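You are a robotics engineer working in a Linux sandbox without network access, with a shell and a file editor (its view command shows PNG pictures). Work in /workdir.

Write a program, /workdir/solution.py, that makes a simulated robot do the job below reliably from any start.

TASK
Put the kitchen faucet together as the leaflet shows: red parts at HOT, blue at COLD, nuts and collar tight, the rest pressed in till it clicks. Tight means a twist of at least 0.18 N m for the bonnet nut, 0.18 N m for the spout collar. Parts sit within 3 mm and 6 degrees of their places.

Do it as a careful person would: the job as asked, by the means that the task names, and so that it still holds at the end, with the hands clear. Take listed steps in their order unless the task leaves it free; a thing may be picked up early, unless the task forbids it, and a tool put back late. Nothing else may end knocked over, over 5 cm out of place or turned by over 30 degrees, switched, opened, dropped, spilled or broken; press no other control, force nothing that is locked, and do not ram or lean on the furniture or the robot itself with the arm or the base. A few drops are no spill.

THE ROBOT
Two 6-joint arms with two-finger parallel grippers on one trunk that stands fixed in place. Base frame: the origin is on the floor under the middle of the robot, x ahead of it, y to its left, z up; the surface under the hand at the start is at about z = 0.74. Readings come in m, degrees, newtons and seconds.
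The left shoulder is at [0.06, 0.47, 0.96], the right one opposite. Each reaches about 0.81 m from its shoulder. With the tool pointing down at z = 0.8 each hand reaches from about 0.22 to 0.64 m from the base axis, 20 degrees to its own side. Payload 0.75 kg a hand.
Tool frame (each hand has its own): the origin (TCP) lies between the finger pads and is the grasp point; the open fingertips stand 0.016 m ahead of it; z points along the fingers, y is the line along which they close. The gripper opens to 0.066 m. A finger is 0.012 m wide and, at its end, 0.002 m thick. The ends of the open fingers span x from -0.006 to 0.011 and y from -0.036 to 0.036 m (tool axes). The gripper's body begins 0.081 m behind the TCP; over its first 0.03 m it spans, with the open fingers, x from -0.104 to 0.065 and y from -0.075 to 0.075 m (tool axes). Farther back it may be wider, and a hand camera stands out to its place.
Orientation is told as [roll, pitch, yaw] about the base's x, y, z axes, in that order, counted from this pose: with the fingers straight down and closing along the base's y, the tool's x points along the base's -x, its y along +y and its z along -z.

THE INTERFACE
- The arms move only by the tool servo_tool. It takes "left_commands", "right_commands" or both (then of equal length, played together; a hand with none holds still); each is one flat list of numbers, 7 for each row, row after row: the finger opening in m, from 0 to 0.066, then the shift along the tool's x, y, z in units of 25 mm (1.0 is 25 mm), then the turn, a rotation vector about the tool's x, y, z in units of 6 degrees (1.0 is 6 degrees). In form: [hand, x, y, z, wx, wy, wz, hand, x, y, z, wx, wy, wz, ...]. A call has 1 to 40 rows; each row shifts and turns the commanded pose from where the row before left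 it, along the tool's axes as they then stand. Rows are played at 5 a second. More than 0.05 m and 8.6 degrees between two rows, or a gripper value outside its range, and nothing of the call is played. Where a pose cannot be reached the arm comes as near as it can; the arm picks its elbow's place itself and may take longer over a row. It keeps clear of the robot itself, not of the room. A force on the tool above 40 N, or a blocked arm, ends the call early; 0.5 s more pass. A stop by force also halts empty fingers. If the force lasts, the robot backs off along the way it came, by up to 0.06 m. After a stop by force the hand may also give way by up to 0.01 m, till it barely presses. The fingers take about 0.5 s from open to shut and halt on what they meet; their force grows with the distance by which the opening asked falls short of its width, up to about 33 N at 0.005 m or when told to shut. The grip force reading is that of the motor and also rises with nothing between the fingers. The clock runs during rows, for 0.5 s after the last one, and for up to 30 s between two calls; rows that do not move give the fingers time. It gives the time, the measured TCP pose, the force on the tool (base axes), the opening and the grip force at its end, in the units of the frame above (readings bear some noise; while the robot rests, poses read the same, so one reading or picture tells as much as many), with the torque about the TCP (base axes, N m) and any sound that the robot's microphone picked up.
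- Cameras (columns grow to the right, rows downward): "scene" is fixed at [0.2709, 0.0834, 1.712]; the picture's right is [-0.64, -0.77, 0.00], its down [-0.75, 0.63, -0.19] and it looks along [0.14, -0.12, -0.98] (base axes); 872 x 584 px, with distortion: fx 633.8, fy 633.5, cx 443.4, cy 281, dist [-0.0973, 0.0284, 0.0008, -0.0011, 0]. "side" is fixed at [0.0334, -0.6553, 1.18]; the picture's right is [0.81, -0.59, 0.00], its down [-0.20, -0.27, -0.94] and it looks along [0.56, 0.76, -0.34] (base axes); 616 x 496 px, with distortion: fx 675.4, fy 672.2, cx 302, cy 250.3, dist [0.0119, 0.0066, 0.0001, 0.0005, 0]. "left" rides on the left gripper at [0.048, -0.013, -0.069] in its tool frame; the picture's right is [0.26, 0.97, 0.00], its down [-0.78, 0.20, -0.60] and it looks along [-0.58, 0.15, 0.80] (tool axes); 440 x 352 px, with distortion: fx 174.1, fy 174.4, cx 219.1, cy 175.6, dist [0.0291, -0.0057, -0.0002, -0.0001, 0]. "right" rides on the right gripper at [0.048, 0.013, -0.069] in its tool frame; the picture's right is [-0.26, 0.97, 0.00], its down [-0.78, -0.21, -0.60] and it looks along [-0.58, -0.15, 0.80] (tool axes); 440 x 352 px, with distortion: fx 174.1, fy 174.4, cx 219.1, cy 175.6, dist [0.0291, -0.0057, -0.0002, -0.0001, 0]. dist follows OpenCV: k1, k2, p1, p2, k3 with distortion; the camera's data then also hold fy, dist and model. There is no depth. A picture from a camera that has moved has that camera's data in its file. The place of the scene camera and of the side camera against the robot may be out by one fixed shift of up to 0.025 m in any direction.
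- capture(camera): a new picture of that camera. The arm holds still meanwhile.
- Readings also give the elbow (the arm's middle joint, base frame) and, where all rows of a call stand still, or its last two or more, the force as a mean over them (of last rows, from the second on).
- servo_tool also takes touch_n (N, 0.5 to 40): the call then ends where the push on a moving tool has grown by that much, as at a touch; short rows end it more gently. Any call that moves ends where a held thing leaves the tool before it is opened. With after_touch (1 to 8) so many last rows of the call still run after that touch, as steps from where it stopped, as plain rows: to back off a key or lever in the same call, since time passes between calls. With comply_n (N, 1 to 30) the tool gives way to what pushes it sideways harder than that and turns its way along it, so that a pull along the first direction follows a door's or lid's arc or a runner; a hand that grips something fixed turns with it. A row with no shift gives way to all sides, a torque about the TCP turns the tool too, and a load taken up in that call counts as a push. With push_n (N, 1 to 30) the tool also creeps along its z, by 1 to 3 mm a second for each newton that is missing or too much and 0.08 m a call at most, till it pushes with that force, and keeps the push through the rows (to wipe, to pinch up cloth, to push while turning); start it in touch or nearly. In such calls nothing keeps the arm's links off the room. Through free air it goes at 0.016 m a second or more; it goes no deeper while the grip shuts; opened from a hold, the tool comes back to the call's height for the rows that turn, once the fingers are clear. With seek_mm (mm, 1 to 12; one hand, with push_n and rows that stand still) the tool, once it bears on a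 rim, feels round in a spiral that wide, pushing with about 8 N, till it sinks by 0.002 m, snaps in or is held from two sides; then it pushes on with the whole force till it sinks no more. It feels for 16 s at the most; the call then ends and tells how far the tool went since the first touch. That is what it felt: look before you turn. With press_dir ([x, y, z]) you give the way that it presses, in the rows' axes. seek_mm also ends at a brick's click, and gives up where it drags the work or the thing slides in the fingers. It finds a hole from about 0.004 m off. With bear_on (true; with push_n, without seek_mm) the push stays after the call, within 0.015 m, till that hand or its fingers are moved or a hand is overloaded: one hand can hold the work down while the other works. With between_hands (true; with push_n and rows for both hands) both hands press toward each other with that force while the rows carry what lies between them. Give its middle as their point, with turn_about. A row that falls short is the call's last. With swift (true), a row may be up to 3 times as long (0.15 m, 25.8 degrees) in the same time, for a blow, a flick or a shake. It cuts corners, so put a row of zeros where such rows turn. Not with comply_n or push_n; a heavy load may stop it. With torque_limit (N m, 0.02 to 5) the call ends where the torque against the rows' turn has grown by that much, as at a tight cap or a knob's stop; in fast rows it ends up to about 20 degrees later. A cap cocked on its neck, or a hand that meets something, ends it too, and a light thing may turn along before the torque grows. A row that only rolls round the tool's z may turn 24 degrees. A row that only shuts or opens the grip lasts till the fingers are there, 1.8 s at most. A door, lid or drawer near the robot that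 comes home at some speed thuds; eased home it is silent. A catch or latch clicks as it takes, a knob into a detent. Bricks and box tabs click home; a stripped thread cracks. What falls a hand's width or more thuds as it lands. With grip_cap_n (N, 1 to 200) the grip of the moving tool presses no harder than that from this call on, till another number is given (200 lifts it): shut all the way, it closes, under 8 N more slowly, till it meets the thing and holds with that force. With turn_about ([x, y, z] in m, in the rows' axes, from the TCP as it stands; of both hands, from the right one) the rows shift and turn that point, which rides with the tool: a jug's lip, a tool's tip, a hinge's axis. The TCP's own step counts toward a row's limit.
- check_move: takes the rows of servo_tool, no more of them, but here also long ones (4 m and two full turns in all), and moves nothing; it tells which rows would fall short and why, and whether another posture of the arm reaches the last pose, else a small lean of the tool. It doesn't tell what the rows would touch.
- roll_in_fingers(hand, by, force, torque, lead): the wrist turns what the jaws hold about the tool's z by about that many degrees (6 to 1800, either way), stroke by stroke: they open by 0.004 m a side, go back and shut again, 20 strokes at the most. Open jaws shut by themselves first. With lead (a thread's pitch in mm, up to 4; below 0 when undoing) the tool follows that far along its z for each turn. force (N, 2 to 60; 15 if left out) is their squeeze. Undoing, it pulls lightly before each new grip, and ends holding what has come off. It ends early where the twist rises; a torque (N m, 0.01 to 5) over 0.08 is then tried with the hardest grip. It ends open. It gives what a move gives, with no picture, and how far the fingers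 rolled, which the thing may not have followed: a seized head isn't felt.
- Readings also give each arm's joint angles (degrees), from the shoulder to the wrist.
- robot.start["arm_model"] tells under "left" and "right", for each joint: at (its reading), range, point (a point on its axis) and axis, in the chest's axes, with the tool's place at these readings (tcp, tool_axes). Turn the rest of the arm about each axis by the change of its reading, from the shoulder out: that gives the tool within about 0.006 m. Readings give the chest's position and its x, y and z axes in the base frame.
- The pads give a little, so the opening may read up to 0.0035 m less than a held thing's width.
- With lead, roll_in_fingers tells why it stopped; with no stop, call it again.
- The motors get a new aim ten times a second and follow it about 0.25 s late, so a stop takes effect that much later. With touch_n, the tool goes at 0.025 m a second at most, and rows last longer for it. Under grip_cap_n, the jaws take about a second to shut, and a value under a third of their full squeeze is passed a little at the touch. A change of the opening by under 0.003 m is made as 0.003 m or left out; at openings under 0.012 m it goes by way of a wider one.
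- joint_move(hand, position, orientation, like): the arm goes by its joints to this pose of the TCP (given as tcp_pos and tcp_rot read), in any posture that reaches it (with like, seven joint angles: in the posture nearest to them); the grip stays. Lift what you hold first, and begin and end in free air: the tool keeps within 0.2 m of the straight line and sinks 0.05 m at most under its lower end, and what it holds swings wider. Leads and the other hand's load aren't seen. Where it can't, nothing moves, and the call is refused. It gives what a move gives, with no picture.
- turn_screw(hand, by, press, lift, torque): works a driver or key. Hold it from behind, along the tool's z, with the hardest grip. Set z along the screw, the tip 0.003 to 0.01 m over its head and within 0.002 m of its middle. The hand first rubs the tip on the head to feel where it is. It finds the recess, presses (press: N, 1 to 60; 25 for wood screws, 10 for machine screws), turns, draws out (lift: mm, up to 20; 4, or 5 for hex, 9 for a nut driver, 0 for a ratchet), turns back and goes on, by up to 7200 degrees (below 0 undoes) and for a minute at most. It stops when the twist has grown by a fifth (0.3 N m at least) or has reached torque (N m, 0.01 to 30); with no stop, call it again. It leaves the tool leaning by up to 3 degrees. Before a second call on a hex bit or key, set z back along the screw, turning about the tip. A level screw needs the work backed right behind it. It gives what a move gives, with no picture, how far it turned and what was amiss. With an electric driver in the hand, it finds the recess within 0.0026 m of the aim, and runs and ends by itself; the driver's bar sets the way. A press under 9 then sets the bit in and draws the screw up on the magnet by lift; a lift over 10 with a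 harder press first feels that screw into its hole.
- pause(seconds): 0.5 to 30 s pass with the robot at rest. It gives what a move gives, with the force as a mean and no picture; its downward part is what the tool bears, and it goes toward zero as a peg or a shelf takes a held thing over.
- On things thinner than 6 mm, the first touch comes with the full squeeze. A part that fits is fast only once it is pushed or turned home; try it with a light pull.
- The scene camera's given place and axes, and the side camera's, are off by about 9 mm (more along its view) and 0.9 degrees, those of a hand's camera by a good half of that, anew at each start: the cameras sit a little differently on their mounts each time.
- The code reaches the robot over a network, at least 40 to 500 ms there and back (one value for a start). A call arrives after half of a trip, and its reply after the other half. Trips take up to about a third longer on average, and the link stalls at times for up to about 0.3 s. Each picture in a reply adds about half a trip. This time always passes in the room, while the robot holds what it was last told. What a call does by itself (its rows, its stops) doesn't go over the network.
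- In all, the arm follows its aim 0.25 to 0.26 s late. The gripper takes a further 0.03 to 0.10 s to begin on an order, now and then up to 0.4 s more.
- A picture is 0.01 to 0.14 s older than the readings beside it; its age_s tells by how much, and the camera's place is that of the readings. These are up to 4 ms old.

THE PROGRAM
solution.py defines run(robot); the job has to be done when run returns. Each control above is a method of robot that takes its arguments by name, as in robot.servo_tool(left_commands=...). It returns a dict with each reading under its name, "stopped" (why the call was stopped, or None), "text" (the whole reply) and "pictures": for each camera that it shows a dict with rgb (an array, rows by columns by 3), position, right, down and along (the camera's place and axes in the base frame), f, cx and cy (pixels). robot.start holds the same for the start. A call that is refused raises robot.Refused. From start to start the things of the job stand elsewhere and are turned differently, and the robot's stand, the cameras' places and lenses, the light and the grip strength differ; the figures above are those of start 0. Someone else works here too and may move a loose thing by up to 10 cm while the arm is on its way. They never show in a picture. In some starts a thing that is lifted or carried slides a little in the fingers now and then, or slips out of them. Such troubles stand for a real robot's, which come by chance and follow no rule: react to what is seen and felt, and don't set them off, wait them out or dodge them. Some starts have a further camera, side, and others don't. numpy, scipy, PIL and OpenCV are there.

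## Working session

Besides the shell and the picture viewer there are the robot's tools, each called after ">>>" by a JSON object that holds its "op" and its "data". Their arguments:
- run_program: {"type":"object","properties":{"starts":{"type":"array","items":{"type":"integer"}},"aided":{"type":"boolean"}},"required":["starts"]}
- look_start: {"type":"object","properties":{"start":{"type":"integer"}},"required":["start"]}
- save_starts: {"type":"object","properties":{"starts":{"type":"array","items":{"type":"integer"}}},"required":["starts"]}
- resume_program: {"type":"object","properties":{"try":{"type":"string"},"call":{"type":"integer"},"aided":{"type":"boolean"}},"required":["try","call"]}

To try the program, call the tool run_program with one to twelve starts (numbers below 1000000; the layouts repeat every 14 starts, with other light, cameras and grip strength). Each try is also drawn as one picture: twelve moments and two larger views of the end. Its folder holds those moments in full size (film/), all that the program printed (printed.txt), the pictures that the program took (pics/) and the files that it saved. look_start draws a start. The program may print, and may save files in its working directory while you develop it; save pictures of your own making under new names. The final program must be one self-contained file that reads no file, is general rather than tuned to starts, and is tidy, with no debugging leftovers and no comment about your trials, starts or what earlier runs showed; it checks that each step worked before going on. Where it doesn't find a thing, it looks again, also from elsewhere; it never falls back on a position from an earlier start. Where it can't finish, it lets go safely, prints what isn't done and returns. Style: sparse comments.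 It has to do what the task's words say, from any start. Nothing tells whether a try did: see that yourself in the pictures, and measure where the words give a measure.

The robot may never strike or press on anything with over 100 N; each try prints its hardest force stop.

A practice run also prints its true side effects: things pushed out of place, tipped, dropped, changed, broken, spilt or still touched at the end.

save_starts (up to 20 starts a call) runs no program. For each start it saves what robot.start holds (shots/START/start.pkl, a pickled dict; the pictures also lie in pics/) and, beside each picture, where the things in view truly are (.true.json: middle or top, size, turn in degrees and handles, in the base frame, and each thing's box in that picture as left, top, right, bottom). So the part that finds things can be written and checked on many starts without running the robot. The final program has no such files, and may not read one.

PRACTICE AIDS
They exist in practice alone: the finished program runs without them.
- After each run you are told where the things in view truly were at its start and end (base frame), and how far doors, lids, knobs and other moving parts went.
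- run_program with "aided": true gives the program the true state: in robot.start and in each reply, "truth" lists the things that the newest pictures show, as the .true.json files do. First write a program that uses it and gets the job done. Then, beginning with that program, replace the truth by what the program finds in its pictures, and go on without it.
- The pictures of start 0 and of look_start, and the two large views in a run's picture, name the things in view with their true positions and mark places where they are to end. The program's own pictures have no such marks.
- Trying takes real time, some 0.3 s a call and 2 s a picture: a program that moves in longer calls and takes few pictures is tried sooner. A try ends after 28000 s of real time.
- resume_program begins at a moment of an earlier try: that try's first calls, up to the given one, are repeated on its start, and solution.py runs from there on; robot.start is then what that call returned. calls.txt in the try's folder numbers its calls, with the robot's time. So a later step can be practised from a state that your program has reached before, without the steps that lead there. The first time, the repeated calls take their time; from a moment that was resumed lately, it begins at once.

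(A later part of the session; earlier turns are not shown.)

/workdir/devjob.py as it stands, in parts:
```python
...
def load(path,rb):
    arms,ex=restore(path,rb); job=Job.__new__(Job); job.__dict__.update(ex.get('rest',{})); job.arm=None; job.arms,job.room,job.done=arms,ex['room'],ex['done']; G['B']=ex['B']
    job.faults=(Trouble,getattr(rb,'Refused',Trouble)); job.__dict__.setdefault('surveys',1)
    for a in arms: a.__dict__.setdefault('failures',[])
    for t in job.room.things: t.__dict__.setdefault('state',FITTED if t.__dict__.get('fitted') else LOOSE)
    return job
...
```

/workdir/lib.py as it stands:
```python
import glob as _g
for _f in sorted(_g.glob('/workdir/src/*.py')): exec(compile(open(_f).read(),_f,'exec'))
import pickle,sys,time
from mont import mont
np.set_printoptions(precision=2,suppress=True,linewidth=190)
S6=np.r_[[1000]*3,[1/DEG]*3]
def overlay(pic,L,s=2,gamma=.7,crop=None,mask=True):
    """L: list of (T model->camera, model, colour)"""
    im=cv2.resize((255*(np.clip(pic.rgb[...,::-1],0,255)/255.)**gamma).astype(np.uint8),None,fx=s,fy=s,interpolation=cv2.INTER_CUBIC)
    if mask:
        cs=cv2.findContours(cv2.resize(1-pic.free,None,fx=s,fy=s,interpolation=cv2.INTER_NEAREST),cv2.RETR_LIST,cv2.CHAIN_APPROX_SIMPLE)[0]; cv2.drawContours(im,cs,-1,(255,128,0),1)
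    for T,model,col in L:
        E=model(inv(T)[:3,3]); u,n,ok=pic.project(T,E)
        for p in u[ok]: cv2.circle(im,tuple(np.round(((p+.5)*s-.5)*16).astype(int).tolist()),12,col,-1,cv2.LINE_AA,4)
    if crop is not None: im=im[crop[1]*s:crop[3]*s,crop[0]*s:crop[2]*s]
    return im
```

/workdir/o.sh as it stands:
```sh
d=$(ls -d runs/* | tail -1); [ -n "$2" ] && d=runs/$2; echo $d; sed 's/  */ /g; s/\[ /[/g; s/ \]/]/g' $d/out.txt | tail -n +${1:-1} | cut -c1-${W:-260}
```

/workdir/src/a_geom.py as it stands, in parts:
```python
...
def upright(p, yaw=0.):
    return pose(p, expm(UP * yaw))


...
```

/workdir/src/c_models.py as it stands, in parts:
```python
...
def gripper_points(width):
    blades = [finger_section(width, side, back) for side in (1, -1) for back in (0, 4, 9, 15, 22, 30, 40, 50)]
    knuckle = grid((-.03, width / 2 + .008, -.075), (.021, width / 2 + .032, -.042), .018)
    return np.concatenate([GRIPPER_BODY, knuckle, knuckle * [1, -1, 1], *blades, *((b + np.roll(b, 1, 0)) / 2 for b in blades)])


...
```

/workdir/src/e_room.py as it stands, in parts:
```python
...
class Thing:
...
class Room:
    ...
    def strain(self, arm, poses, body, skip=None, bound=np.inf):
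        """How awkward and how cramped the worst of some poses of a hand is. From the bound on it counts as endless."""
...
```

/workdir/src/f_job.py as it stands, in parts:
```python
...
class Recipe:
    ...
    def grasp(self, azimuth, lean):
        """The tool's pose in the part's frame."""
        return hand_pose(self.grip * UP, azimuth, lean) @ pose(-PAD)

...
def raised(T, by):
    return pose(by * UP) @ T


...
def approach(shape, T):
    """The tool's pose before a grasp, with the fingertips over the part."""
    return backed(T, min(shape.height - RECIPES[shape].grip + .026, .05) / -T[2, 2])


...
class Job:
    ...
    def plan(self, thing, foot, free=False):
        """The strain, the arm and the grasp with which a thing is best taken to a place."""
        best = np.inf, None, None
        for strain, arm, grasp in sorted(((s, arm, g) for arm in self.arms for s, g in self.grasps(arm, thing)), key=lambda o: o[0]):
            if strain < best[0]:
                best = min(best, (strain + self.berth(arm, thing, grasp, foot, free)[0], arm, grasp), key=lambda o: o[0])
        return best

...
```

```bash
cd /workdir; ls runs | tail -30; W=170 sh o.sh 1 032_start74 | awk '/STEP 10/,/END/' | head -120
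```

```text
027_start49
027_start50
027_start51
028_start44
029_start52
029_start53
029_start54
029_start55
029_start56
029_start57
029_start58
029_start59
029_start60
029_start61
029_start62
029_start64
030_start54
031_start61
032_start63
032_start64
032_start65
032_start66
032_start67
032_start68
032_start69
032_start70
032_start71
032_start72
032_start73
032_start74
842 t1462 STEP 10 blue button cpu 95
842 t1462 pick right blue button [-220.9 -52.2 740.0] az 60 lean 20 strain 0.4
845 t1472 locate reg- q 0.78 s 31 alt [0.0 0.0] d [0.3 1.8 -0.0] | true-est [0.6 -2.8 -0.1] yaw -16 tilt 0
847 t1474 locate reg- q 0.66 s 26 alt [] d [0.1 0.8 -0.0] | true-est [0.3 -3.6 -0.1] yaw -16 tilt 0
850 t1478 locate reg- q 0.52 s 21 alt [] d [-0.1 -0.7 -0.0] | true-est [0.5 -2.9 -0.1] yaw -16 tilt 0
852 t1482 grip r F[2.9 6.8 0.3] Mz -0.07 w 17.1 30.4 
855 t1485 inspect reg[-0.6 -0.4 -0.0] q 0.86 s 17 d [0.2 0.0 -1.0 -0.0 -0.1 0.0] w 17.1 foot[-220.3 49.5 -56.0] tilt[0.1 0.1] | true-est [0.8 -1.3 -0.0] yaw -16 tilt 1
855 t1485 way r 22 rows 61 nodes 10 edges 0.5s toll 2.1
857 t1492 inspect reg[0.0 -0.4 -0.1] q 0.67 s 13 d [-0.3 0.1 1.2 -0.0 0.1 0.0] w 17.1 foot[1.4 0.2 63.7] tilt[-0.2 -0.1] | true-est [-0.9 -1.7 2.3] yaw -31 tilt 1
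863 t1498 inspect reg[0.1 -0.4 0.1] q 0.54 s 11 d [0.5 -0.0 -0.2 0.0 -0.0 -0.0] w 17.1 foot[-1.2 0.2 50.5] tilt[-0.3 -0.1] | true-est [-1.3 -0.8 2.5] yaw -30 tilt 1
868 t1503 inspect reg[0.1 0.1 -0.0] q 0.63 s 13 d [-0.1 0.0 0.2 0.0 0.0 -0.0] w 17.1 foot[-0.9 -0.2 49.6] tilt[-0.1 0.0] | true-est [-0.5 -1.4 2.4] yaw -30 tilt 1
869 t1505 push 0 r F[-8.3 -6.5 0.0] Mz 0.05 w 17.1 foot[1.0 1.1 46.8] tilt[-0.1 -0.0] 
870 t1506 push 4 r F[1.5 1.7 5.2] Mz 0.09 w 17.1 foot[-0.2 0.1 43.9] tilt[0.3 -0.0] 
871 t1508 push 8 r F[3.4 3.8 9.2] Mz -0.07 w 17.1 foot[0.3 0.1 43.4] tilt[0.1 0.0] 
872 t1509 push 0 r F[1.6 0.9 3.8] Mz 0.06 w 17.1 foot[0.6 0.5 42.9] tilt[-0.2 0.1] 
874 t1528 SEEK r F[3.6 2.4 -2.0] Mz -0.03 w 17.1 foot[0.9 0.6 41.4] tilt[-1.6 -1.3] []
875 t1529 push 4 r F[0.7 -0.2 6.9] Mz -0.02 w 17.1 foot[-0.7 -1.7 44.5] tilt[-0.4 0.2] 
876 t1530 push 8 r F[1.7 2.1 8.9] Mz -0.11 w 17.1 foot[-1.4 -2.3 44.4] tilt[0.1 0.3] 
877 t1532 push 12 r F[1.0 1.8 12.6] Mz -0.03 w 17.1 foot[-1.5 -2.4 44.7] tilt[0.3 0.2] 
878 t1533 push 16 r F[0.4 -0.5 14.0] Mz -0.08 w 17.1 foot[-1.7 -2.6 44.7] tilt[0.4 0.4] 
879 t1534 push 20 r F[-0.7 -0.6 18.0] Mz -0.02 w 17.1 foot[-2.0 -2.9 44.6] tilt[0.3 0.7] 
880 t1535 push 24 r F[-1.0 -0.7 19.7] Mz 0.05 w 17.1 foot[-2.7 -3.3 44.4] tilt[0.6 0.9] 
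881 t1537 push 28 r F[6.6 5.4 25.8] Mz 0.07 w 17.1 foot[-2.8 -3.3 44.1] tilt[0.7 0.8] 
882 t1539 push 0 r F[-6.4 -4.5 0.9] Mz -0.01 w 17.1 foot[-1.7 -3.6 44.2] tilt[0.1 0.7] 
883 t1541 push 0 r F[-4.2 -3.6 0.6] Mz -0.03 w 17.1 foot[0.8 -1.6 46.3] tilt[-0.5 0.2] 
884 t1542 push 0 r F[1.1 0.2 -4.5] Mz 0.10 w 17.1 foot[0.6 -1.3 57.1] tilt[-0.3 0.1] 
885 t1542 inspect reg[-0.0 0.1 -0.1] q 0.61 s 12 d [-0.6 -0.0 -0.3 -0.0 0.0 0.0] w 17.1 foot[0.9 -0.9 57.8] tilt[-0.3 0.1] | true-est [-1.4 -1.6 2.2] yaw -30 tilt 2
891 t1548 inspect reg[0.1 -0.1 0.1] q 0.56 s 11 d [0.2 -0.0 0.2 0.0 0.0 -0.0] w 17.1 foot[0.8 -0.9 52.1] tilt[-0.3 0.1] | true-est [-1.2 -0.7 2.9] yaw -30 tilt 2
896 t1553 inspect reg[0.0 -0.1 -0.1] q 0.48 s 10 d [0.1 0.0 -0.0 -0.0 -0.0 0.0] w 17.1 foot[0.5 -0.9 51.6] tilt[-0.1 0.0] | true-est [-0.9 -1.7 3.4] yaw -30 tilt 2
897 t1555 push 0 r F[1.7 3.0 1.7] Mz -0.05 w 17.1 foot[-0.6 -1.7 45.2] tilt[0.0 0.2] 
898 t1556 push 4 r F[5.0 3.2 9.4] Mz -0.06 w 17.1 foot[-0.9 -1.6 44.2] tilt[0.1 0.2] 
899 t1558 push 8 r F[3.3 1.2 11.6] Mz -0.07 w 17.1 foot[-1.0 -1.6 44.2] tilt[0.0 0.3] 
900 t1559 push 0 r F[-0.2 0.6 5.1] Mz -0.06 w 17.1 foot[-0.8 -1.3 44.2] tilt[-0.0 0.2] 
902 t1578 SEEK r F[-3.1 -3.5 -1.6] Mz 0.02 w 17.1 foot[1.1 0.7 41.4] tilt[-0.0 -0.4] []
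903 t1580 push 4 r F[2.3 1.6 5.8] Mz 0.10 w 17.1 foot[1.0 0.6 41.2] tilt[-0.2 0.0] 
904 t1581 push 8 r F[-0.4 0.8 7.1] Mz -0.02 w 17.1 foot[0.9 0.6 41.1] tilt[-0.1 0.0] 
905 t1582 push 12 r F[4.9 5.3 11.8] Mz -0.08 w 17.1 foot[1.0 0.5 41.0] tilt[-0.2 -0.0] 
906 t1584 push 16 r F[7.2 6.9 14.0] Mz 0.02 w 17.1 foot[0.9 0.5 41.0] tilt[-0.1 -0.0] 
907 t1585 push 20 r F[2.3 3.9 16.4] Mz -0.07 w 17.1 foot[0.9 0.5 40.9] tilt[-0.0 0.0] 
908 t1586 push 24 r F[7.4 8.3 21.0] Mz 0.15 w 17.1 foot[1.0 0.5 40.8] tilt[-0.0 0.0] 
909 t1588 push 28 r F[10.9 11.1 25.7] Mz -0.05 w 17.1 foot[0.9 0.5 40.8] tilt[0.0 -0.0] 
910 t1590 push 0 r F[1.1 2.2 3.6] Mz 0.08 w 17.1 foot[1.0 0.6 41.1] tilt[-0.1 -0.2] 
911 t1591 push 0 r F[11.3 10.3 -2.2] Mz -0.10 w 17.1 foot[0.8 0.5 41.4] tilt[-0.1 -0.0] 
912 t1593 push 0 r F[0.6 0.7 -4.1] Mz 0.09 w 17.1 foot[0.5 -0.7 53.8] tilt[-0.1 -0.0] 
913 t1593 inspect reg[-0.2 0.0 0.2] q 0.61 s 12 d [-0.0 -0.1 -0.5 0.0 -0.0 -0.0] w 17.1 foot[0.8 -1.0 54.1] tilt[-0.1 0.0] | true-est [-1.2 -0.6 2.9] yaw -30 tilt 2
919 t1599 inspect reg[-0.1 -0.2 -0.1] q 0.42 s 8 d [0.1 0.0 0.4 -0.0 0.0 0.0] w 17.1 foot[-0.9 -1.9 46.8] tilt[0.1 0.3] | true-est [-0.5 -0.7 3.2] yaw -31 tilt 1
923 t1603 inspect reg[0.1 -0.1 -0.0] q 0.56 s 11 d [0.1 -0.0 -0.3 -0.0 -0.0 0.0] w 17.1 foot[-0.2 -0.5 49.5] tilt[0.1 0.0] | true-est [-0.3 -1.0 2.5] yaw -31 tilt 1
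924 t1604 push 0 r F[-3.4 -2.8 0.3] Mz -0.13 w 17.1 foot[-0.5 -0.4 43.8] tilt[0.3 0.2] 
925 t1606 push 4 r F[4.6 2.1 7.7] Mz 0.09 w 17.1 foot[0.2 0.1 42.8] tilt[-0.1 0.2] 
926 t1607 push 8 r F[8.1 7.1 7.5] Mz 0.05 w 17.1 foot[0.6 0.4 41.5] tilt[-0.1 0.1] 
927 t1609 push 0 r F[2.0 3.0 3.5] Mz 0.00 w 17.1 foot[0.6 0.4 41.4] tilt[-0.0 -0.1] 
929 t1627 SEEK r F[-1.3 0.0 -0.1] Mz 0.08 w 17.1 foot[1.2 0.3 41.7] tilt[-1.5 -1.3] []
930 t1628 push 4 r F[-3.4 -3.6 4.9] Mz 0.06 w 17.1 foot[0.4 0.3 41.3] tilt[-0.2 0.2] 
931 t1630 push 8 r F[6.3 4.8 11.4] Mz 0.10 w 17.1 foot[0.5 0.4 41.1] tilt[-0.1 0.1] 
932 t1631 push 12 r F[1.6 2.6 10.5] Mz -0.02 w 17.1 foot[0.5 0.3 41.1] tilt[-0.1 -0.0] 
933 t1632 push 16 r F[0.9 0.1 14.6] Mz -0.03 w 17.1 foot[0.5 0.3 41.0] tilt[0.1 -0.1] 
934 t1633 push 20 r F[14.6 11.4 22.4] Mz 0.06 w 17.1 foot[0.6 0.4 40.9] tilt[0.0 -0.1] 
935 t1635 push 24 r F[1.6 1.7 20.1] Mz -0.11 w 17.1 foot[0.4 0.3 41.0] tilt[0.1 -0.0] 
936 t1636 push 28 r F[11.2 9.3 25.4] Mz -0.07 w 17.1 foot[0.5 0.3 41.0] tilt[0.1 0.0] 
937 t1638 push 0 r F[1.7 1.3 6.2] Mz -0.05 w 17.1 foot[0.8 0.4 41.2] tilt[-0.0 -0.0] 
939 t1642 TROUBLE Trouble the blue button isn't home
939 t1642 pick right blue button [0.0 -101.6 876.2] az 45 lean 20 strain 1.8
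941 t1646 locate reg[0.2 0.3 -0.0] q 0.43 s 17 alt [0.3 1.0] d [-0.1 -0.8 -0.0] | true-est [1.1 0.1 2.8] yaw -31 tilt 0
943 t1648 locate reg[-0.3 -0.4 -0.1] q 0.33 s 13 alt [] d [-0.1 -0.0 -0.0] | true-est [1.2 0.0 2.8] yaw -31 tilt 0
945 t1650 locate reg[0.0 0.0 0.2] q 0.34 s 14 alt [] d [-0.3 -0.1 -0.0] | true-est [1.5 -0.0 2.8] yaw -31 tilt 0
947 t1654 grip r F[-5.5 -5.5 1.3] Mz 0.07 w 17.1 30.7 
948 t1655 push 0 r F[1.6 0.7 -5.0] Mz 0.10 w 17.1 foot[-2.2 -1.4 60.5] tilt[0.1 -0.1] 
949 t1657 push 0 r F[2.1 1.1 -4.9] Mz 0.09 w 17.1 foot[-1.6 -0.5 80.4] tilt[0.1 -0.2] 
950 t1657 inspect reg[0.1 0.2 -0.2] q 0.68 s 13 d [-2.3 0.0 -0.7 0.0 0.0 0.0] w 17.1 foot[-0.4 0.9 82.1] tilt[0.2 -0.1] | true-est [-0.1 -0.5 0.9] yaw -30 tilt 1
952 t1659 inspect reg[-0.2 -0.2 -0.1] q 0.47 s 10 d [0.4 -0.0 -0.1 -0.0 -0.0 0.0] w 17.1 foot[0.1 0.6 64.3] tilt[-0.1 -0.2] | true-est [0.5 -0.2 0.7] yaw -30 tilt 1
955 t1662 inspect reg[0.1 0.0 0.2] q 0.57 s 11 d [0.2 0.1 -0.1 -0.0 -0.0 0.0] w 17.1 foot[-0.0 -0.2 50.1] tilt[0.0 0.2] | true-est [0.6 -0.3 0.9] yaw -30 tilt 1
956 t1664 push 0 r F[-0.2 0.9 3.4] Mz -0.09 w 17.1 foot[-1.3 0.5 45.6] tilt[0.2 -0.2] 
957 t1665 push 4 r F[-3.3 0.1 3.1] Mz -0.07 w 17.1 foot[-0.5 -0.4 44.4] tilt[0.0 -0.1] 
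958 t1666 push 8 r F[4.3 2.9 6.6] Mz -0.01 w 17.1 foot[-0.4 -0.4 42.6] tilt[0.1 -0.0] 
959 t1668 push 0 r F[3.9 3.7 6.0] Mz 0.12 w 17.1 foot[0.3 0.0 42.5] tilt[-0.1 -0.1] 
961 t1686 SEEK r F[-2.0 -1.0 -0.1] Mz 0.02 w 17.1 foot[0.1 0.3 42.7] tilt[-1.3 -0.7] []
962 t1687 push 4 r F[-1.6 -0.7 5.0] Mz -0.07 w 17.1 foot[-0.4 -0.4 42.7] tilt[-0.1 -0.2] 
963 t1688 push 8 r F[7.1 5.6 11.4] Mz 0.06 w 17.1 foot[-0.3 -0.5 42.5] tilt[-0.1 -0.2] 
964 t1690 push 12 r F[-0.2 -0.4 12.4] Mz 0.16 w 17.1 foot[-0.3 -0.5 42.5] tilt[-0.2 0.1] 
965 t1691 push 16 r F[1.1 0.4 14.7] Mz -0.05 w 17.1 foot[-0.4 -0.5 42.5] tilt[-0.0 -0.0] 
966 t1692 push 20 r F[5.7 5.4 19.3] Mz -0.13 w 17.1 foot[-0.4 -0.5 42.4] tilt[0.1 0.1] 
967 t1694 push 24 r F[11.2 9.7 25.9] Mz -0.12 w 17.1 foot[-0.4 -0.5 42.3] tilt[0.1 0.1] 
968 t1695 push 28 r F[0.8 1.5 22.7] Mz 0.13 w 17.1 foot[-0.5 -0.6 42.3] tilt[0.1 0.1] 
969 t1697 push 0 r F[0.4 0.9 4.0] Mz -0.01 w 17.1 foot[-0.3 -0.4 42.5] tilt[0.0 0.0] 
970 t1698 push 0 r F[-7.0 -5.3 0.7] Mz 0.12 w 17.1 foot[-0.2 -0.3 42.7] tilt[0.1 -0.1] 
971 t1700 push 0 r F[0.9 -0.2 -5.4] Mz 0.09 w 17.1 foot[0.2 -0.7 52.9] tilt[-0.2 -0.1] 
972 t1700 inspect reg[0.2 -0.0 0.1] q 0.56 s 11 d [-0.1 -0.0 0.1 0.0 0.0 -0.0] w 17.1 foot[0.3 -0.5 52.9] tilt[-0.2 -0.0] | true-est [0.3 -0.1 1.1] yaw -30 tilt 1
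977 t1705 inspect reg[-0.2 -0.1 -0.1] q 0.55 s 10 d [0.1 0.0 -0.1 -0.0 -0.0 0.0] w 17.1 foot[0.5 -0.6 49.2] tilt[-0.0 0.3] | true-est [1.1 0.1 0.8] yaw -30 tilt 1
979 t1707 inspect reg[0.1 0.0 0.0] q 0.60 s 11 d [-0.1 -0.0 0.3 0.0 0.0 -0.0] w 17.1 foot[0.5 -0.0 50.1] tilt[0.1 0.3] | true-est [0.1 -0.5 0.9] yaw -30 tilt 1
980 t1708 push 0 r F[10.9 8.3 -0.4] Mz -0.15 w 17.1 foot[-0.6 0.2 47.6] tilt[0.1 0.0] 
981 t1710 push 4 r F[3.8 4.3 5.6] Mz -0.10 w 17.1 foot[-0.8 -0.7 44.8] tilt[0.1 0.0] 
982 t1711 push 8 r F[7.1 4.7 11.1] Mz 0.04 w 17.1 foot[-0.5 -0.6 44.2] tilt[-0.0 -0.0] 
983 t1712 push 0 r F[0.8 0.6 3.1] Mz 0.07 w 17.1 foot[-0.4 -0.5 44.2] tilt[-0.1 0.0] 
985 t1731 SEEK r F[5.5 5.4 0.5] Mz 0.05 w 17.1 foot[0.6 0.1 42.7] tilt[-1.5 -1.9] []
986 t1732 push 4 r F[-2.8 -3.7 4.1] Mz 0.03 w 17.1 foot[-0.4 -0.2 42.2] tilt[-0.1 -0.3] 
987 t1734 push 8 r F[7.4 5.2 11.2] Mz 0.11 w 17.1 foot[-0.3 -0.2 42.0] tilt[0.0 -0.1] 
988 t1735 push 12 r F[0.9 -0.5 12.3] Mz 0.07 w 17.1 foot[-0.3 -0.2 41.9] tilt[0.1 0.2] 
989 t1736 push 16 r F[8.4 6.0 18.4] Mz 0.01 w 17.1 foot[-0.3 -0.2 41.9] tilt[0.3 -0.0] 
990 t1738 push 20 r F[7.5 5.5 21.0] Mz -0.04 w 17.1 foot[-0.3 -0.3 41.8] tilt[0.1 0.0] 
991 t1739 push 24 r F[9.7 7.7 24.9] Mz -0.12 w 17.1 foot[-0.3 -0.3 41.8] tilt[0.1 0.1] 
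992 t1740 push 28 r F[15.9 12.4 28.3] Mz 0.14 w 17.1 foot[-0.3 -0.3 41.7] tilt[0.1 0.0] 
993 t1743 push 0 r F[6.4 4.5 7.1] Mz 0.09 w 17.1 foot[-0.2 -0.1 42.0] tilt[-0.2 -0.0] 
994 t1744 push 0 r F[-1.7 -1.3 2.3] Mz -0.03 w 17.1 foot[-0.2 -0.1 42.1] tilt[-0.2 -0.1] 
995 t1746 push 0 r F[1.9 1.8 -4.0] Mz -0.03 w 17.1 foot[0.0 -0.2 52.7] tilt[0.2 0.1] 
996 t1746 inspect reg[0.1 0.0 -0.1] q 0.51 s 10 d [0.2 -0.0 -0.2 0.0 -0.0 -0.0] w 17.1 foot[-0.2 -0.2 52.9] tilt[0.1 0.0] | true-est [0.8 -0.4 1.1] yaw -30 tilt 0
1001 t1751 inspect reg[-0.1 -0.2 0.1] q 0.60 s 11 d [-0.2 0.1 0.1 -0.0 0.0 0.0] w 17.1 foot[-0.4 0.7 50.1] tilt[0.5 0.0] | true-est [1.0 -0.3 0.9] yaw -30 tilt 0
1004 t1753 inspect reg[-0.1 0.0 -0.2] q 0.58 s 11 d [0.2 -0.0 -0.1 0.0 -0.0 -0.0] w 17.1 foot[-0.3 0.0 49.5] tilt[0.5 0.0] | true-est [0.9 -0.6 1.5] yaw -30 tilt 0
1005 t1755 push 0 r F[6.7 3.8 0.1] Mz -0.04 w 17.1 foot[1.3 0.2 47.0] tilt[-0.3 -0.0] 
1006 t1756 push 4 r F[-0.9 -2.7 2.4] Mz 0.05 w 17.1 foot[-1.0 -0.4 42.5] tilt[0.3 0.3] 
1007 t1758 push 8 r F[3.5 2.8 10.7] Mz -0.01 w 17.1 foot[-0.8 -0.3 42.2] tilt[-0.0 0.0] 
1008 t1759 push 0 r F[3.0 3.1 5.6] Mz 0.11 w 17.1 foot[-0.7 -0.3 42.3] tilt[-0.1 0.1] 
1010 t1777 SEEK r F[-2.1 -2.3 -2.0] Mz 0.07 w 17.1 foot[-0.3 -0.7 42.8] tilt[-1.5 -1.6] []
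1011 t1778 push 4 r F[-4.6 -4.4 5.4] Mz 0.03 w 17.1 foot[-0.5 -0.5 42.7] tilt[-0.1 0.1] 
1012 t1780 push 8 r F[-1.1 -0.2 10.6] Mz 0.01 w 17.1 foot[-0.6 -0.5 42.6] tilt[0.1 0.0] 
1013 t1781 push 12 r F[5.4 3.8 16.6] Mz 0.09 w 17.1 foot[-0.5 -0.5 42.5] tilt[0.1 -0.0] 
1014 t1782 push 16 r F[-1.0 -1.8 16.3] Mz 0.16 w 17.1 foot[-0.5 -0.5 42.4] tilt[-0.0 0.3] 
1015 t1784 push 20 r F[0.5 1.0 20.0] Mz -0.14 w 17.1 foot[-0.5 -0.6 42.4] tilt[0.0 0.2] 
1016 t1785 push 24 r F[5.9 6.5 23.5] Mz 0.06 w 17.1 foot[-0.5 -0.6 42.3] tilt[0.0 0.2] 
1017 t1786 push 28 r F[15.5 13.4 28.2] Mz 0.04 w 17.1 foot[-0.5 -0.6 42.3] tilt[0.0 0.2] 
1018 t1789 push 0 r F[5.3 4.7 6.4] Mz 0.00 w 17.1 foot[-0.3 -0.4 42.6] tilt[0.1 0.0] 
```

```bash
cd /workdir; W=230 sh o.sh 1 032_start63 | awk '/STEP 7/,/STEP 9/' | grep -v push | head -80; cat t49.py
```

```text
696 t1139 STEP 7 cross handle cpu 83
696 t1139 pick left cross handle [-131.6 -45.7 740.4] az -33 lean 28 strain 1.9
697 t1145 way l 16 rows 64 nodes 6 edges 0.4s toll 0.5
699 t1149 TROUBLE Lost the cross handle isn't in its place
699 t1149 way l 19 rows 62 nodes 11 edges 0.5s toll 0.5
720 t1198 stock 10 pics: cartridge board [-22.8 261.4 739.8], spout board [-33.7 -235.2 740.1], cross handle [-114.0 50.6 740.1], cross handle [-202.8 -147.6 740.2], red button [8.3 254.9 752.9], blue button [-218.2 -38.3 740.2]
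720 t1198 TRUTH red valve cartridge [0.2 100.6 838.0] t0, blue valve cartridge [0.3 -102.4 838.0] t0, spout bushing [0.3 -0.4 829.0] t0, bonnet nut [0.2 101.6 834.0] t0, bonnet nut [0.3 -102.4 834.0] t0, cross handle [-131.7 -45.4
720 t1198 TROUBLE Lost the cross handle is out of reach
729 t1228 way l 10 rows 73 nodes 12 edges 0.6s toll 0.0
731 t1232 way l 15 rows 74 nodes 16 edges 0.8s toll 0.0
740 t1254 way r 11 rows 72 nodes 8 edges 0.4s toll 0.0
742 t1257 stock 10 pics: cartridge board [-23.1 261.4 740.0], spout board [-34.3 -234.8 740.3], cross handle [-113.6 51.1 740.1], cross handle [-202.4 -147.3 740.2], red button [8.7 254.5 752.9], blue button [-217.7 -35.6 753.0]
742 t1257 TRUTH red valve cartridge [0.2 100.6 838.0] t0, blue valve cartridge [0.3 -102.4 838.0] t0, spout bushing [0.3 -0.4 829.0] t0, bonnet nut [0.2 101.6 834.0] t0, bonnet nut [0.3 -102.4 834.0] t0, cross handle [-114.7 50.6 
742 t1257 pick left cross handle [-113.6 51.1 740.1] az -35 lean 10 strain 5.0
742 t1257 way r 15 rows 72 nodes 17 edges 0.8s toll 0.0
743 t1270 way l 21 rows 73 nodes 15 edges 0.7s toll 2.5
745 t1276 locate reg[0.4 0.1 0.0] q 0.60 s 83 alt [] d [-0.4 0.7 0.9] | true-est [-0.7 -1.2 -0.1] yaw 10 tilt 0
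747 t1278 locate reg[-0.1 0.1 0.2] q 0.52 s 71 alt [] d [0.2 -0.1 -0.5] | true-est [-0.9 -1.1 -0.1] yaw 10 tilt 0
750 t1280 locate reg[0.0 0.1 -0.3] q 0.56 s 76 alt [] d [-0.3 -0.3 -0.9] | true-est [-0.6 -0.7 -0.1] yaw 10 tilt 0
752 t1284 grip l F[0.3 -0.7 0.1] Mz 0.00 w 25.5 29.3 
755 t1287 inspect reg[-0.0 -0.0 -0.2] q 0.60 s 62 d [-0.6 0.1 -2.6 -0.0 -0.4 -0.1] w 25.5 foot[-114.2 -46.4 -55.5] tilt[-0.2 -0.1] yaw 9.6 | true-est [2.4 -1.7 -4.5] yaw 11 tilt 3
755 t1287 way l 16 rows 109 nodes 78 edges 2.0s toll 0.3
757 t1294 inspect reg[-0.4 0.2 0.6] q 0.57 s 58 d [-0.0 -0.0 0.4 0.1 0.3 0.4] w 25.5 foot[-1.9 1.7 43.4] tilt[0.7 -0.7] yaw -0.6 | true-est [2.1 -1.7 -2.4] yaw 1 tilt 3
763 t1299 inspect-SLID reg[-0.2 0.0 0.0] q 0.69 s 71 d [-1.0 0.0 0.7 0.1 -3.7 0.3] w 25.5 foot[1.2 -2.0 34.2] tilt[-2.4 2.5] yaw -0.2 | true-est [-0.9 0.0 -2.2] yaw 2 tilt 4
769 t1304 inspect reg[0.1 -0.1 -0.0] q 0.66 s 68 d [0.1 0.0 -0.1 0.0 0.1 0.2] w 25.5 foot[-1.9 1.6 32.4] tilt[0.1 -0.3] yaw -0.0 | true-est [0.2 -0.6 -0.4] yaw 2 tilt 0
774 t1308 inspect reg[0.1 -0.1 0.0] q 0.65 s 65 d [0.0 -0.0 -0.0 0.0 -0.0 -0.1] w 25.5 foot[-0.5 0.4 32.8] tilt[-0.0 -0.1] yaw 0.0 | true-est [0.7 -1.4 -0.8] yaw 2 tilt 0
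784 t1321 CHECK cross handle reg[-0.1 0.0 -0.2] rise 0.5 q 0.69 yaw -1.1 | true-est [0.2 0.0 0.3] yaw 2 tilt 0
784 t1321 STEP 8 cross handle cpu 111
784 t1321 pick right cross handle [-202.4 -147.3 740.2] az 70 lean 20 strain 0.6
787 t1330 locate reg[-0.2 -0.1 0.1] q 0.60 s 79 alt [2.6 2.7] d [0.0 1.6 2.9] | true-est [0.4 -0.6 -0.2] yaw 25 tilt 0
789 t1331 locate reg[-0.0 0.1 0.1] q 0.54 s 71 alt [] d [-0.0 0.2 -1.1] | true-est [0.5 -0.8 -0.2] yaw 25 tilt 0
791 t1333 locate reg[-0.1 0.0 0.0] q 0.56 s 73 alt [] d [-0.0 0.3 -0.4] | true-est [0.7 -1.1 -0.2] yaw 25 tilt 0
793 t1337 grip r F[-2.4 -3.4 3.8] Mz -0.04 w 26.1 30.4 
796 t1340 inspect-SLID reg[0.0 0.1 0.1] q 0.65 s 67 d [-2.6 0.1 1.8 0.3 -8.9 1.3] w 25.5 foot[-201.2 -37.8 -55.4] tilt[-2.6 -8.3] yaw 25.1 | true-est [-1.4 -4.1 -5.6] yaw 28 tilt 8
796 t1340 way r 16 rows 71 nodes 14 edges 0.8s toll 0.0
798 t1345 inspect reg[0.6 -0.1 -0.4] q 0.56 s 56 d [-0.0 0.1 0.1 -0.1 -0.2 -0.7] w 25.5 foot[-0.0 -0.6 46.2] tilt[0.2 -0.0] yaw 0.8 | true-est [-0.6 -1.1 0.8] yaw 2 tilt 1
804 t1350 inspect reg[-0.0 0.1 -0.1] q 0.59 s 60 d [0.1 -0.0 -0.1 -0.1 0.1 -0.9] w 25.5 foot[1.4 0.0 37.0] tilt[-0.2 0.1] yaw 1.0 | true-est [-1.0 -0.8 1.0] yaw 2 tilt 0
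809 t1355 inspect reg[-0.2 0.0 -0.1] q 0.57 s 58 d [0.1 -0.0 -0.0 -0.0 0.0 -0.2] w 25.5 foot[1.9 0.3 36.3] tilt[-0.1 0.2] yaw 1.0 | true-est [-0.6 -1.1 0.7] yaw 1 tilt 0
814 t1359 inspect reg[0.1 0.1 0.1] q 0.60 s 61 d [0.0 -0.0 -0.0 0.0 -0.0 0.0] w 25.5 foot[-0.2 -0.3 32.7] tilt[-0.1 0.2] yaw 1.0 | true-est [-0.5 -0.4 0.3] yaw 1 tilt 0
825 t1373 CHECK cross handle reg[0.0 -0.0 -0.2] rise 0.8 q 0.69 yaw -2.3 | true-est [0.3 -0.8 0.3] yaw 0 tilt 0
825 t1373 STEP 9 red button cpu 114
from devjob import *
class R: pass
job=load('runs/027_start42/ck_7.pkl',R())
hs=[t for t in job.room.things if t.shape is HANDLE]; job.room.things.remove(hs[1]); th=hs[0]
if len(sys.argv)>1: RECIPES[HANDLE].leans=np.array(eval(sys.argv[1]))*DEG
for x in (-.095,-.12,-.15,-.18,-.21,-.24):
    row=[]
    for y in np.arange(.15,-.16,-.03):
        v=[]
        for yaw in (0,30,60):
            th.T=upright([x,y,TABLE],yaw*DEG); v.append(job.plan(th,np.array([-.17,.1*np.sign(y+1e-6),TABLE]),True)[0])
        row.append('/'.join(f'{a:2.0f}' if a<99 else ' X' for a in v))
    print(x,' '.join(row),flush=True)
```

```bash
cd /workdir; W=170 sh o.sh 1 032_start74 | awk '/STEP 10/,/END/' | tail -n +121 | head -60; cat t51.py; cat t57.py
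```

```text
1020 t1793 TROUBLE Trouble the blue button isn't home
1020 t1793 pick right blue button [0.0 -101.6 877.6] az 45 lean 20 strain 1.3
1022 t1797 locate reg[0.2 0.1 0.0] q 0.56 s 22 alt [0.9 0.3] d [-0.2 0.0 0.0] | true-est [0.7 -0.7 1.4] yaw -30 tilt 0
1024 t1799 locate reg[-0.2 0.1 -0.1] q 0.41 s 16 alt [] d [-0.4 -2.1 -0.0] | true-est [2.1 0.9 1.5] yaw -30 tilt 0
1026 t1801 locate reg[-0.1 -0.3 0.2] q 0.37 s 15 alt [] d [-0.1 -0.2 -0.0] | true-est [2.3 1.0 1.5] yaw -30 tilt 0
1028 t1805 grip r F[-1.2 -0.3 3.2] Mz -0.05 w 17.1 33.0 
1029 t1807 push 0 r F[1.5 1.4 -4.0] Mz 0.09 w 17.1 foot[-1.0 -2.6 60.2] tilt[0.4 0.1] 
1030 t1809 push 0 r F[0.6 0.5 -3.9] Mz 0.08 w 17.1 foot[-1.6 -2.1 80.8] tilt[0.1 0.1] 
1031 t1809 inspect reg[0.1 0.3 -0.1] q 0.76 s 14 d [-1.1 0.1 -0.7 0.0 -0.0 -0.0] w 17.1 foot[-1.1 -1.3 82.1] tilt[0.1 0.1] | true-est [1.6 0.8 -0.1] yaw -30 tilt 0
1033 t1810 inspect reg[-0.0 0.0 0.1] q 0.75 s 14 d [-0.1 0.0 0.0 -0.0 0.0 0.0] w 17.1 foot[-0.7 -0.1 64.9] tilt[-0.0 0.0] | true-est [1.3 0.6 -0.9] yaw -30 tilt 0
1039 t1817 inspect reg[0.1 -0.1 0.1] q 0.66 s 13 d [0.5 -0.0 -0.1 0.0 -0.0 -0.0] w 17.1 foot[-0.8 0.6 50.3] tilt[0.1 -0.1] | true-est [1.4 0.9 -0.3] yaw -30 tilt 0
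1044 t1822 inspect reg[-0.0 -0.2 -0.2] q 0.68 s 14 d [0.1 0.0 -0.0 0.0 -0.0 -0.0] w 17.1 foot[0.5 -0.1 49.2] tilt[0.0 0.1] | true-est [2.1 1.6 -0.2] yaw -30 tilt 0
1045 t1824 push 0 r F[4.6 2.4 6.7] Mz 0.13 w 17.1 foot[-0.4 -0.0 46.6] tilt[0.2 0.0] 
1046 t1825 push 4 r F[4.7 3.6 5.8] Mz 0.09 w 17.1 foot[-1.4 -1.3 42.9] tilt[0.2 0.3] snap
1047 t1826 push 0 r F[0.3 0.9 5.0] Mz -0.01 w 17.1 foot[-1.4 -1.3 42.8] tilt[0.4 0.1] 
1048 t1828 push 0 r F[-9.6 -8.5 1.9] Mz 0.03 w 17.1 foot[-1.4 -1.2 42.8] tilt[0.4 0.3] 
1051 t1832 CHECK blue button reg[0.2 0.3 -0.2] rise -0.8 q 0.54 yaw -30.1 | true-est [0.6 -0.6 -0.3] yaw -30 tilt 0
FINAL spout bushing | true-est [0.5 -0.2 0.0] yaw -45 tilt 0
FINAL red cartridge | true-est [0.4 0.2 0.0] yaw -18 tilt 0
FINAL blue cartridge | true-est [0.6 0.4 0.0] yaw -58 tilt 0
FINAL spout collar | true-est [0.5 -0.2 0.3] yaw -45 tilt 0
FINAL bonnet nut | true-est [0.4 -0.8 0.0] yaw -15 tilt 0
FINAL bonnet nut | true-est [0.6 -0.6 0.0] yaw -31 tilt 0
FINAL spout | true-est [2.0 -0.2 0.0] yaw 0 tilt 0
FINAL cross handle | true-est [0.4 -0.8 0.3] yaw -89 tilt 0
FINAL cross handle | true-est [0.6 -0.6 0.3] yaw -2 tilt 0
FINAL red button | true-est [0.4 -0.8 -0.3] yaw -32 tilt 0
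FINAL blue button | true-est [0.6 -0.6 -0.3] yaw -30 tilt 0
1055 t1836 END done 11 cpu 109
import glob,re,collections
S=collections.defaultdict(list)
for f in sorted(glob.glob('runs/02[5-9]*/out.txt')+glob.glob('runs/03*/out.txt')):
    step=None
    for l in open(f):
        m=re.search(r'STEP (\d+) (.*) cpu',l)
        if m: step=m.group(2)
        m=re.search(r'push (\d+) . F\[(.*?)\].*foot\[(.*?)\].*snap',l)
        if m: S[step].append((f.split('/')[1][-2:],int(m.group(1)),round(float(m.group(2).split()[2]))))
        elif 'snap' in l: S[step].append((f.split('/')[1][-2:],'seek' if 'SEEK' in l else '?'))
for k,v in S.items(): print(k,' '.join(':'.join(map(str,x)) for x in v))
from devjob import *
import glob,re
for run in sorted(glob.glob('runs/'+sys.argv[1]+'*')):
    D=pickle.load(open(run+'/pics.pkl','rb')); lines={int(l.split()[0]):l for l in open(run+'/out.txt') if 'inspect' in l}
    out=[]; last=None
    for d in D:
        if d['tag']=='inspect' and d['held'] is not None and sys.argv[2] in d['L'][0][0] and d['n'] in lines:
            m=re.search(r'true-est \[(.*?)\]',lines[d['n']]); T=d['L'][0][1]
            if m and T[2,3]>.86:
                e=np.array(m.group(1).split(),float); pad=apply(inv(d['held']),PAD)*1000; lean=np.degrees(np.arccos(-d['held'][2,2]))
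                if d['L'][0][0]!=last: out.append('')
                last=d['L'][0][0]; out[-1]=out[-1] or f"{last[:4]} lean {lean:.0f} est {pad[2]:.1f} true {pad[2]-e[2]:.1f} xy-err {f1(e[:2])}"
    print(run[-2:],' | '.join(out))
```

```bash
cd /workdir; python t51.py | grep -i button; python t57.py 032 BUTTON
```

```text
red button 29:8:8 43:4:6 44:12:11 45:8:11 46:16:14 47:8:10 48:8:10 50:8:9 52:12:12 53:4:6 54:12:14 55:8:11 56:8:6 57:8:12 58:8:9 59:8:8 60:8:10 62:8:9 63:8:6 64:8:6 65:4:4 66:8:6 67:4:6 68:8:9 69:8:10 70:4:3 71:4:3 72:8:11 73:8:11 74:8:11
blue button 29:8:11 43:4:3 44:12:12 45:8:9 46:4:7 47:12:16 48:4:4 52:4:5 53:8:9 55:16:15 56:8:9 57:8:6 58:20:20 59:8:10 60:16:12 62:8:9 54:8:7 63:8:5 64:16:16 65:4:6 66:seek 67:8:8 68:8:10 69:4:4 70:8:12 71:4:2 72:8:8 73:seek 74:4:6
63 RED_ lean 20 est 12.1 true 13.0 xy-err [0.7 -0.8] | BLUE lean 20 est 13.2 true 13.0 xy-err [0.0 -0.1]
64 RED_ lean 10 est 13.4 true 13.1 xy-err [0.5 -0.7] | BLUE lean 28 est 10.6 true 10.8 xy-err [0.4 0.5]
65 RED_ lean 10 est 11.8 true 11.1 xy-err [0.7 0.0] | BLUE lean 20 est 12.5 true 12.6 xy-err [1.7 0.8]
66 RED_ lean 20 est 12.5 true 11.8 xy-err [1.0 0.2] | BLUE lean 20 est 11.4 true 13.0 xy-err [3.1 1.4]
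67 RED_ lean 10 est 12.3 true 11.7 xy-err [1.0 -0.5] | BLUE lean 20 est 15.1 true 14.5 xy-err [0.5 -0.3]
68 RED_ lean 20 est 13.6 true 13.5 xy-err [-0.1 -0.3] | BLUE lean 20 est 12.9 true 12.6 xy-err [0.6 -0.2]
69 RED_ lean 10 est 11.8 true 11.7 xy-err [1.7 -0.9] | BLUE lean 20 est 11.2 true 12.1 xy-err [2.4 0.4]
70 RED_ lean 10 est 12.5 true 11.5 xy-err [0.7 -0.0] | BLUE lean 20 est 12.7 true 13.5 xy-err [0.8 0.0]
71 RED_ lean 10 est 11.6 true 11.4 xy-err [0.6 -0.8] | BLUE lean 20 est 11.8 true 10.7 xy-err [0.6 -0.3]
72 RED_ lean 10 est 12.8 true 12.9 xy-err [0.7 -0.5] | BLUE lean 20 est 11.5 true 11.1 xy-err [0.6 0.0]
73 RED_ lean 10 est 13.4 true 13.5 xy-err [0.4 -0.8] | BLUE lean 20 est 11.8 true 11.9 xy-err [0.7 0.2]
74 RED_ lean 10 est 11.4 true 11.6 xy-err [1.0 -1.0] | BLUE lean 20 est 11.1 true 8.8 xy-err [-0.9 -1.7]
```

```bash
cd /workdir; cat > t59.py <<'E'
from devjob import *
class R: pass
job=load('runs/032_start63/ck_7.pkl',R())
shape={'h':HANDLE,'b':BLUE_BUTTON}[sys.argv[1]]
for t in [t for t in job.room.things if t.state==LOOSE and isinstance(t.shape,Part)]: job.room.things.remove(t)
th=Thing(shape,upright([0,0,0])); job.room.things.append(th)
if len(sys.argv)>2: RECIPES[shape].leans=np.array(eval(sys.argv[2]))*DEG
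t0=time.time()
ys=np.arange(.09,-.1,-.03)
print('     ',ys.round(2))
for x in (-.08,-.095,-.11,-.13,-.15,-.18,-.21,-.24,-.27):
    row=[]
    for y in ys:
        v=[]
        for yaw in (0,30,60) if shape is HANDLE else (0,):
            th.T=upright([x,y,TABLE],yaw*DEG); v.append(job.plan(th,np.array([-.17,.1*np.sign(y+1e-6),TABLE]),True)[0])
        row.append('/'.join(f'{a:2.0f}' if a<99 else ' X' for a in v))
    print(f'{x:6.3f}','  '.join(row),flush=True)
print(time.time()-t0)
E
python t59.py h & python t59.py b > /tmp/b.txt; wait; cat /tmp/b.txt
```

```text
      [ 0.09  0.06  0.03  0.   -0.03 -0.06 -0.09]
-0.080  X/ 8/ 9   X/10/10   X/ X/ X   X/ X/ X   X/ X/ X   X/10/11   X/ 9/ 8
-0.095  6/ 1/ 3   6/ 3/ 5   X/ X/ X   X/ X/ X   X/ X/ X   6/ 5/ 3   6/ 3/ 2
-0.110  0/ 1/ 3   7/ 1/ 3   X/ X/ X   X/ X/ X   X/ X/ X   9/ 2/ 1   0/ 3/ 1
-0.130  1/ 0/ 2   2/ 1/ 2   X/ X/ X   X/ X/ X   X/ X/ X   2/ 2/ 1   1/ 3/ 0
-0.150  1/ 0/ 1   2/ 1/ 1   2/ 4/ 8   X/ 6/ 7   3/10/ 4   2/ 2/ 1   1/ 1/ 0
-0.180  1/ 0/ 1   1/ 1/ 0   1/ 2/ 0   2/ 1/ 1   1/ 0/ 2   1/ 0/ 1   1/ 1/ 0
-0.210  0/ 0/ 0   1/ 0/ 0   1/ 0/ 0   0/ 1/ 0   0/ 0/ 0   1/ 0/ 0   0/ 0/ 0
-0.240  0/ 0/ 0   0/ 0/ 0   0/ 0/ 0   0/ 0/ 0   0/ 0/ 0   0/ 0/ 0   0/ 0/ 0
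-0.270  1/ 0/ 0   1/ 0/ 0   1/ 0/ 0   1/ 0/ 0   1/ 1/ 0   1/ 1/ 1   1/ 1/ 1
51.00053358078003
      [ 0.09  0.06  0.03  0.   -0.03 -0.06 -0.09]
-0.080  2   2  14   X   X   2   2
-0.095  1   1   X   X   X   1   1
-0.110  0   1   X   X   X   1   0
-0.130  0   0  16   X   X   1   0
-0.150  0   0   2   7   2   1   0
-0.180  0   0   0   0   0   0   0
-0.210  0   0   0   0   0   0   0
-0.240  0   0   0   0   0   0   0
-0.270  1   1   1   1   1   1   1
60.53854942321777
```

```bash
cd /workdir; cat > t60.py <<'E'
from devjob import *
class R: pass
job=load('runs/032_start63/ck_7.pkl',R())
shape={'h':HANDLE,'b':BLUE_BUTTON}[sys.argv[1]]
for t in [t for t in job.room.things if t.state==LOOSE and isinstance(t.shape,Part)]: job.room.things.remove(t)
th=Thing(shape,upright([0,0,0])); job.room.things.append(th)
rec=RECIPES[shape]; body=gripper_points(rec.opening)
print(np.degrees(job.arms[0].limits).round())
for x in (-.085,-.1,-.12,-.14):
  for y in (.03,0):
    th.T=upright([x,y,TABLE]); O=[]
    for arm in job.arms:
        for lean in np.arange(-50,61,10):
            for az in np.arange(-180,180,15):
                T=th.T@rec.grasp(az*DEG,lean*DEG)
                s=job.room.strain(arm,[T,approach(shape,T),raised(T,.04)],body,th)
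                if s<99: O.append((round(s,1),arm.side[0],lean,az))
    print(x,y,' '.join(f'{a}{l}/{z}:{s}' for s,a,l,z in sorted(O)[:10]),flush=True)
E
python t60.py h & python t60.py b > /tmp/b.txt; wait; cat /tmp/b.txt
```

```text
[[-172.  172.]
 [-101.   67.]
 [   5.  175.]
 [-172.  172.]
 [-102.  123.]
 [-172.  172.]]
-0.085 0.03 l-30/165:7.3 l-40/-165:7.9 l-40/-150:8.2 l-30/150:8.2 r-50/-180:8.4 r-40/-165:8.4 r-40/-150:8.4 l-50/-180:8.5 l-40/150:8.7 l-50/-165:10.2
-0.085 0 l-30/-180:7.7 r-30/-180:7.7 l-50/-165:8.3 l-50/-180:8.4 r-50/-180:8.5 l-50/165:8.9 l-30/150:10.4 l-30/-165:10.6 r-30/-165:10.6 l-30/165:11.4
-0.1 0.03 l-40/150:3.1 l-30/120:5.0 l-40/165:5.4 r60/0:5.9 l-30/-150:7.2 l-30/105:7.2 r-30/-150:8.1 l-10/105:9.1 l-20/150:9.4 l-30/-180:10.0
-0.1 0 l60/0:6.3 r60/0:6.5 r-30/165:10.6 l-30/-180:10.7 l-30/-165:10.7 l-30/165:10.7 r-30/-180:10.7 r-30/-165:11.0 r-30/-150:11.1 l-40/150:11.2
-0.12 0.03 l-30/105:2.5 l-30/150:3.0 l-40/150:3.2 l-30/120:3.2 l-30/135:3.2 l-30/90:4.7 l-10/75:5.0 l60/15:5.4 r60/0:5.6 l-30/75:5.7
-0.12 0 l-40/150:2.9 r-40/-150:3.0 l-40/105:3.7 r-40/-105:4.4 l60/15:5.2 l60/0:5.8 r60/0:5.9 l-20/-150:8.9 l-20/105:9.0 r-20/-150:9.0
-0.14 0.03 l-30/-180:1.7 r-30/-180:1.8 l-30/165:2.0 l-30/90:2.2 l-30/150:2.3 l-30/-165:2.5 l-30/75:2.5 l-30/105:2.5 r-30/165:2.6 l-20/-150:2.9
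-0.14 0 l-30/-165:1.5 r-30/165:1.6 l-30/-180:1.7 r-30/-180:1.8 l-30/165:2.0 r-30/-165:2.0 l-30/-150:2.4 l-30/150:2.5 r-30/150:2.6 r-30/-150:2.7
[[-172.  172.]
 [-101.   67.]
 [   5.  175.]
 [-172.  172.]
 [-102.  123.]
 [-172.  172.]]
-0.085 0.03 l-30/165:2.8 l-40/-165:2.9 l-40/-180:3.2 r-40/-180:3.4 r-40/-165:3.4 l-40/165:3.5 l-30/150:5.7 r-40/-150:6.3 l-40/150:6.6 l-30/-180:7.4
-0.085 0 l-40/-165:3.2 l-40/-180:3.3 l-40/165:3.4 r-40/-180:3.4 r-40/-165:3.4 r-40/165:3.4 l-30/-180:4.7 r-30/-180:4.7 l-30/150:5.7 r-30/-150:5.7
-0.1 0.03 l-30/-165:1.8 l-30/-180:2.2 r-30/-165:2.3 r-30/-180:2.6 l-40/-180:3.0 l-40/165:3.0 l-20/150:3.0 r-40/-180:3.0 l-40/-150:3.1 l-40/150:3.5
-0.1 0 l-30/-165:2.2 l-30/-180:2.3 r-30/-180:2.3 r-30/165:2.4 r-30/-165:2.5 l-30/165:2.6 l-40/-165:2.9 r-40/165:2.9 l-40/-180:3.0 l-30/150:3.0
-0.12 0.03 l-20/-180:1.6 l-40/-150:2.2 l-30/165:2.2 l-30/-150:2.3 r-20/-180:2.3 l-10/105:2.4 l-30/150:2.5 l-10/90:2.5 l-20/165:2.6 l-30/105:2.7
-0.12 0 l-20/-165:1.5 l-20/-180:1.6 r-20/-180:1.6 r-20/165:1.6 l-20/165:2.0 r-20/-165:2.0 l-20/-150:2.3 l-20/150:2.4 r-20/-150:2.4 r-20/150:2.7
-0.14 0.03 l-20/-150:1.1 l-20/-165:1.3 l-30/-150:1.5 l-30/-165:1.7 l-30/-180:1.9 l-20/75:1.9 l-20/165:1.9 l-10/165:1.9 l-20/-180:2.0 r-30/-180:2.0
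-0.14 0 l-30/-165:1.7 l-10/-180:1.7 r-30/165:1.7 r-20/165:1.7 r-10/-180:1.7 l-20/-165:1.8 l-30/-180:1.9 r-30/-180:1.9 l-20/-180:2.1 r-20/-180:2.1
```

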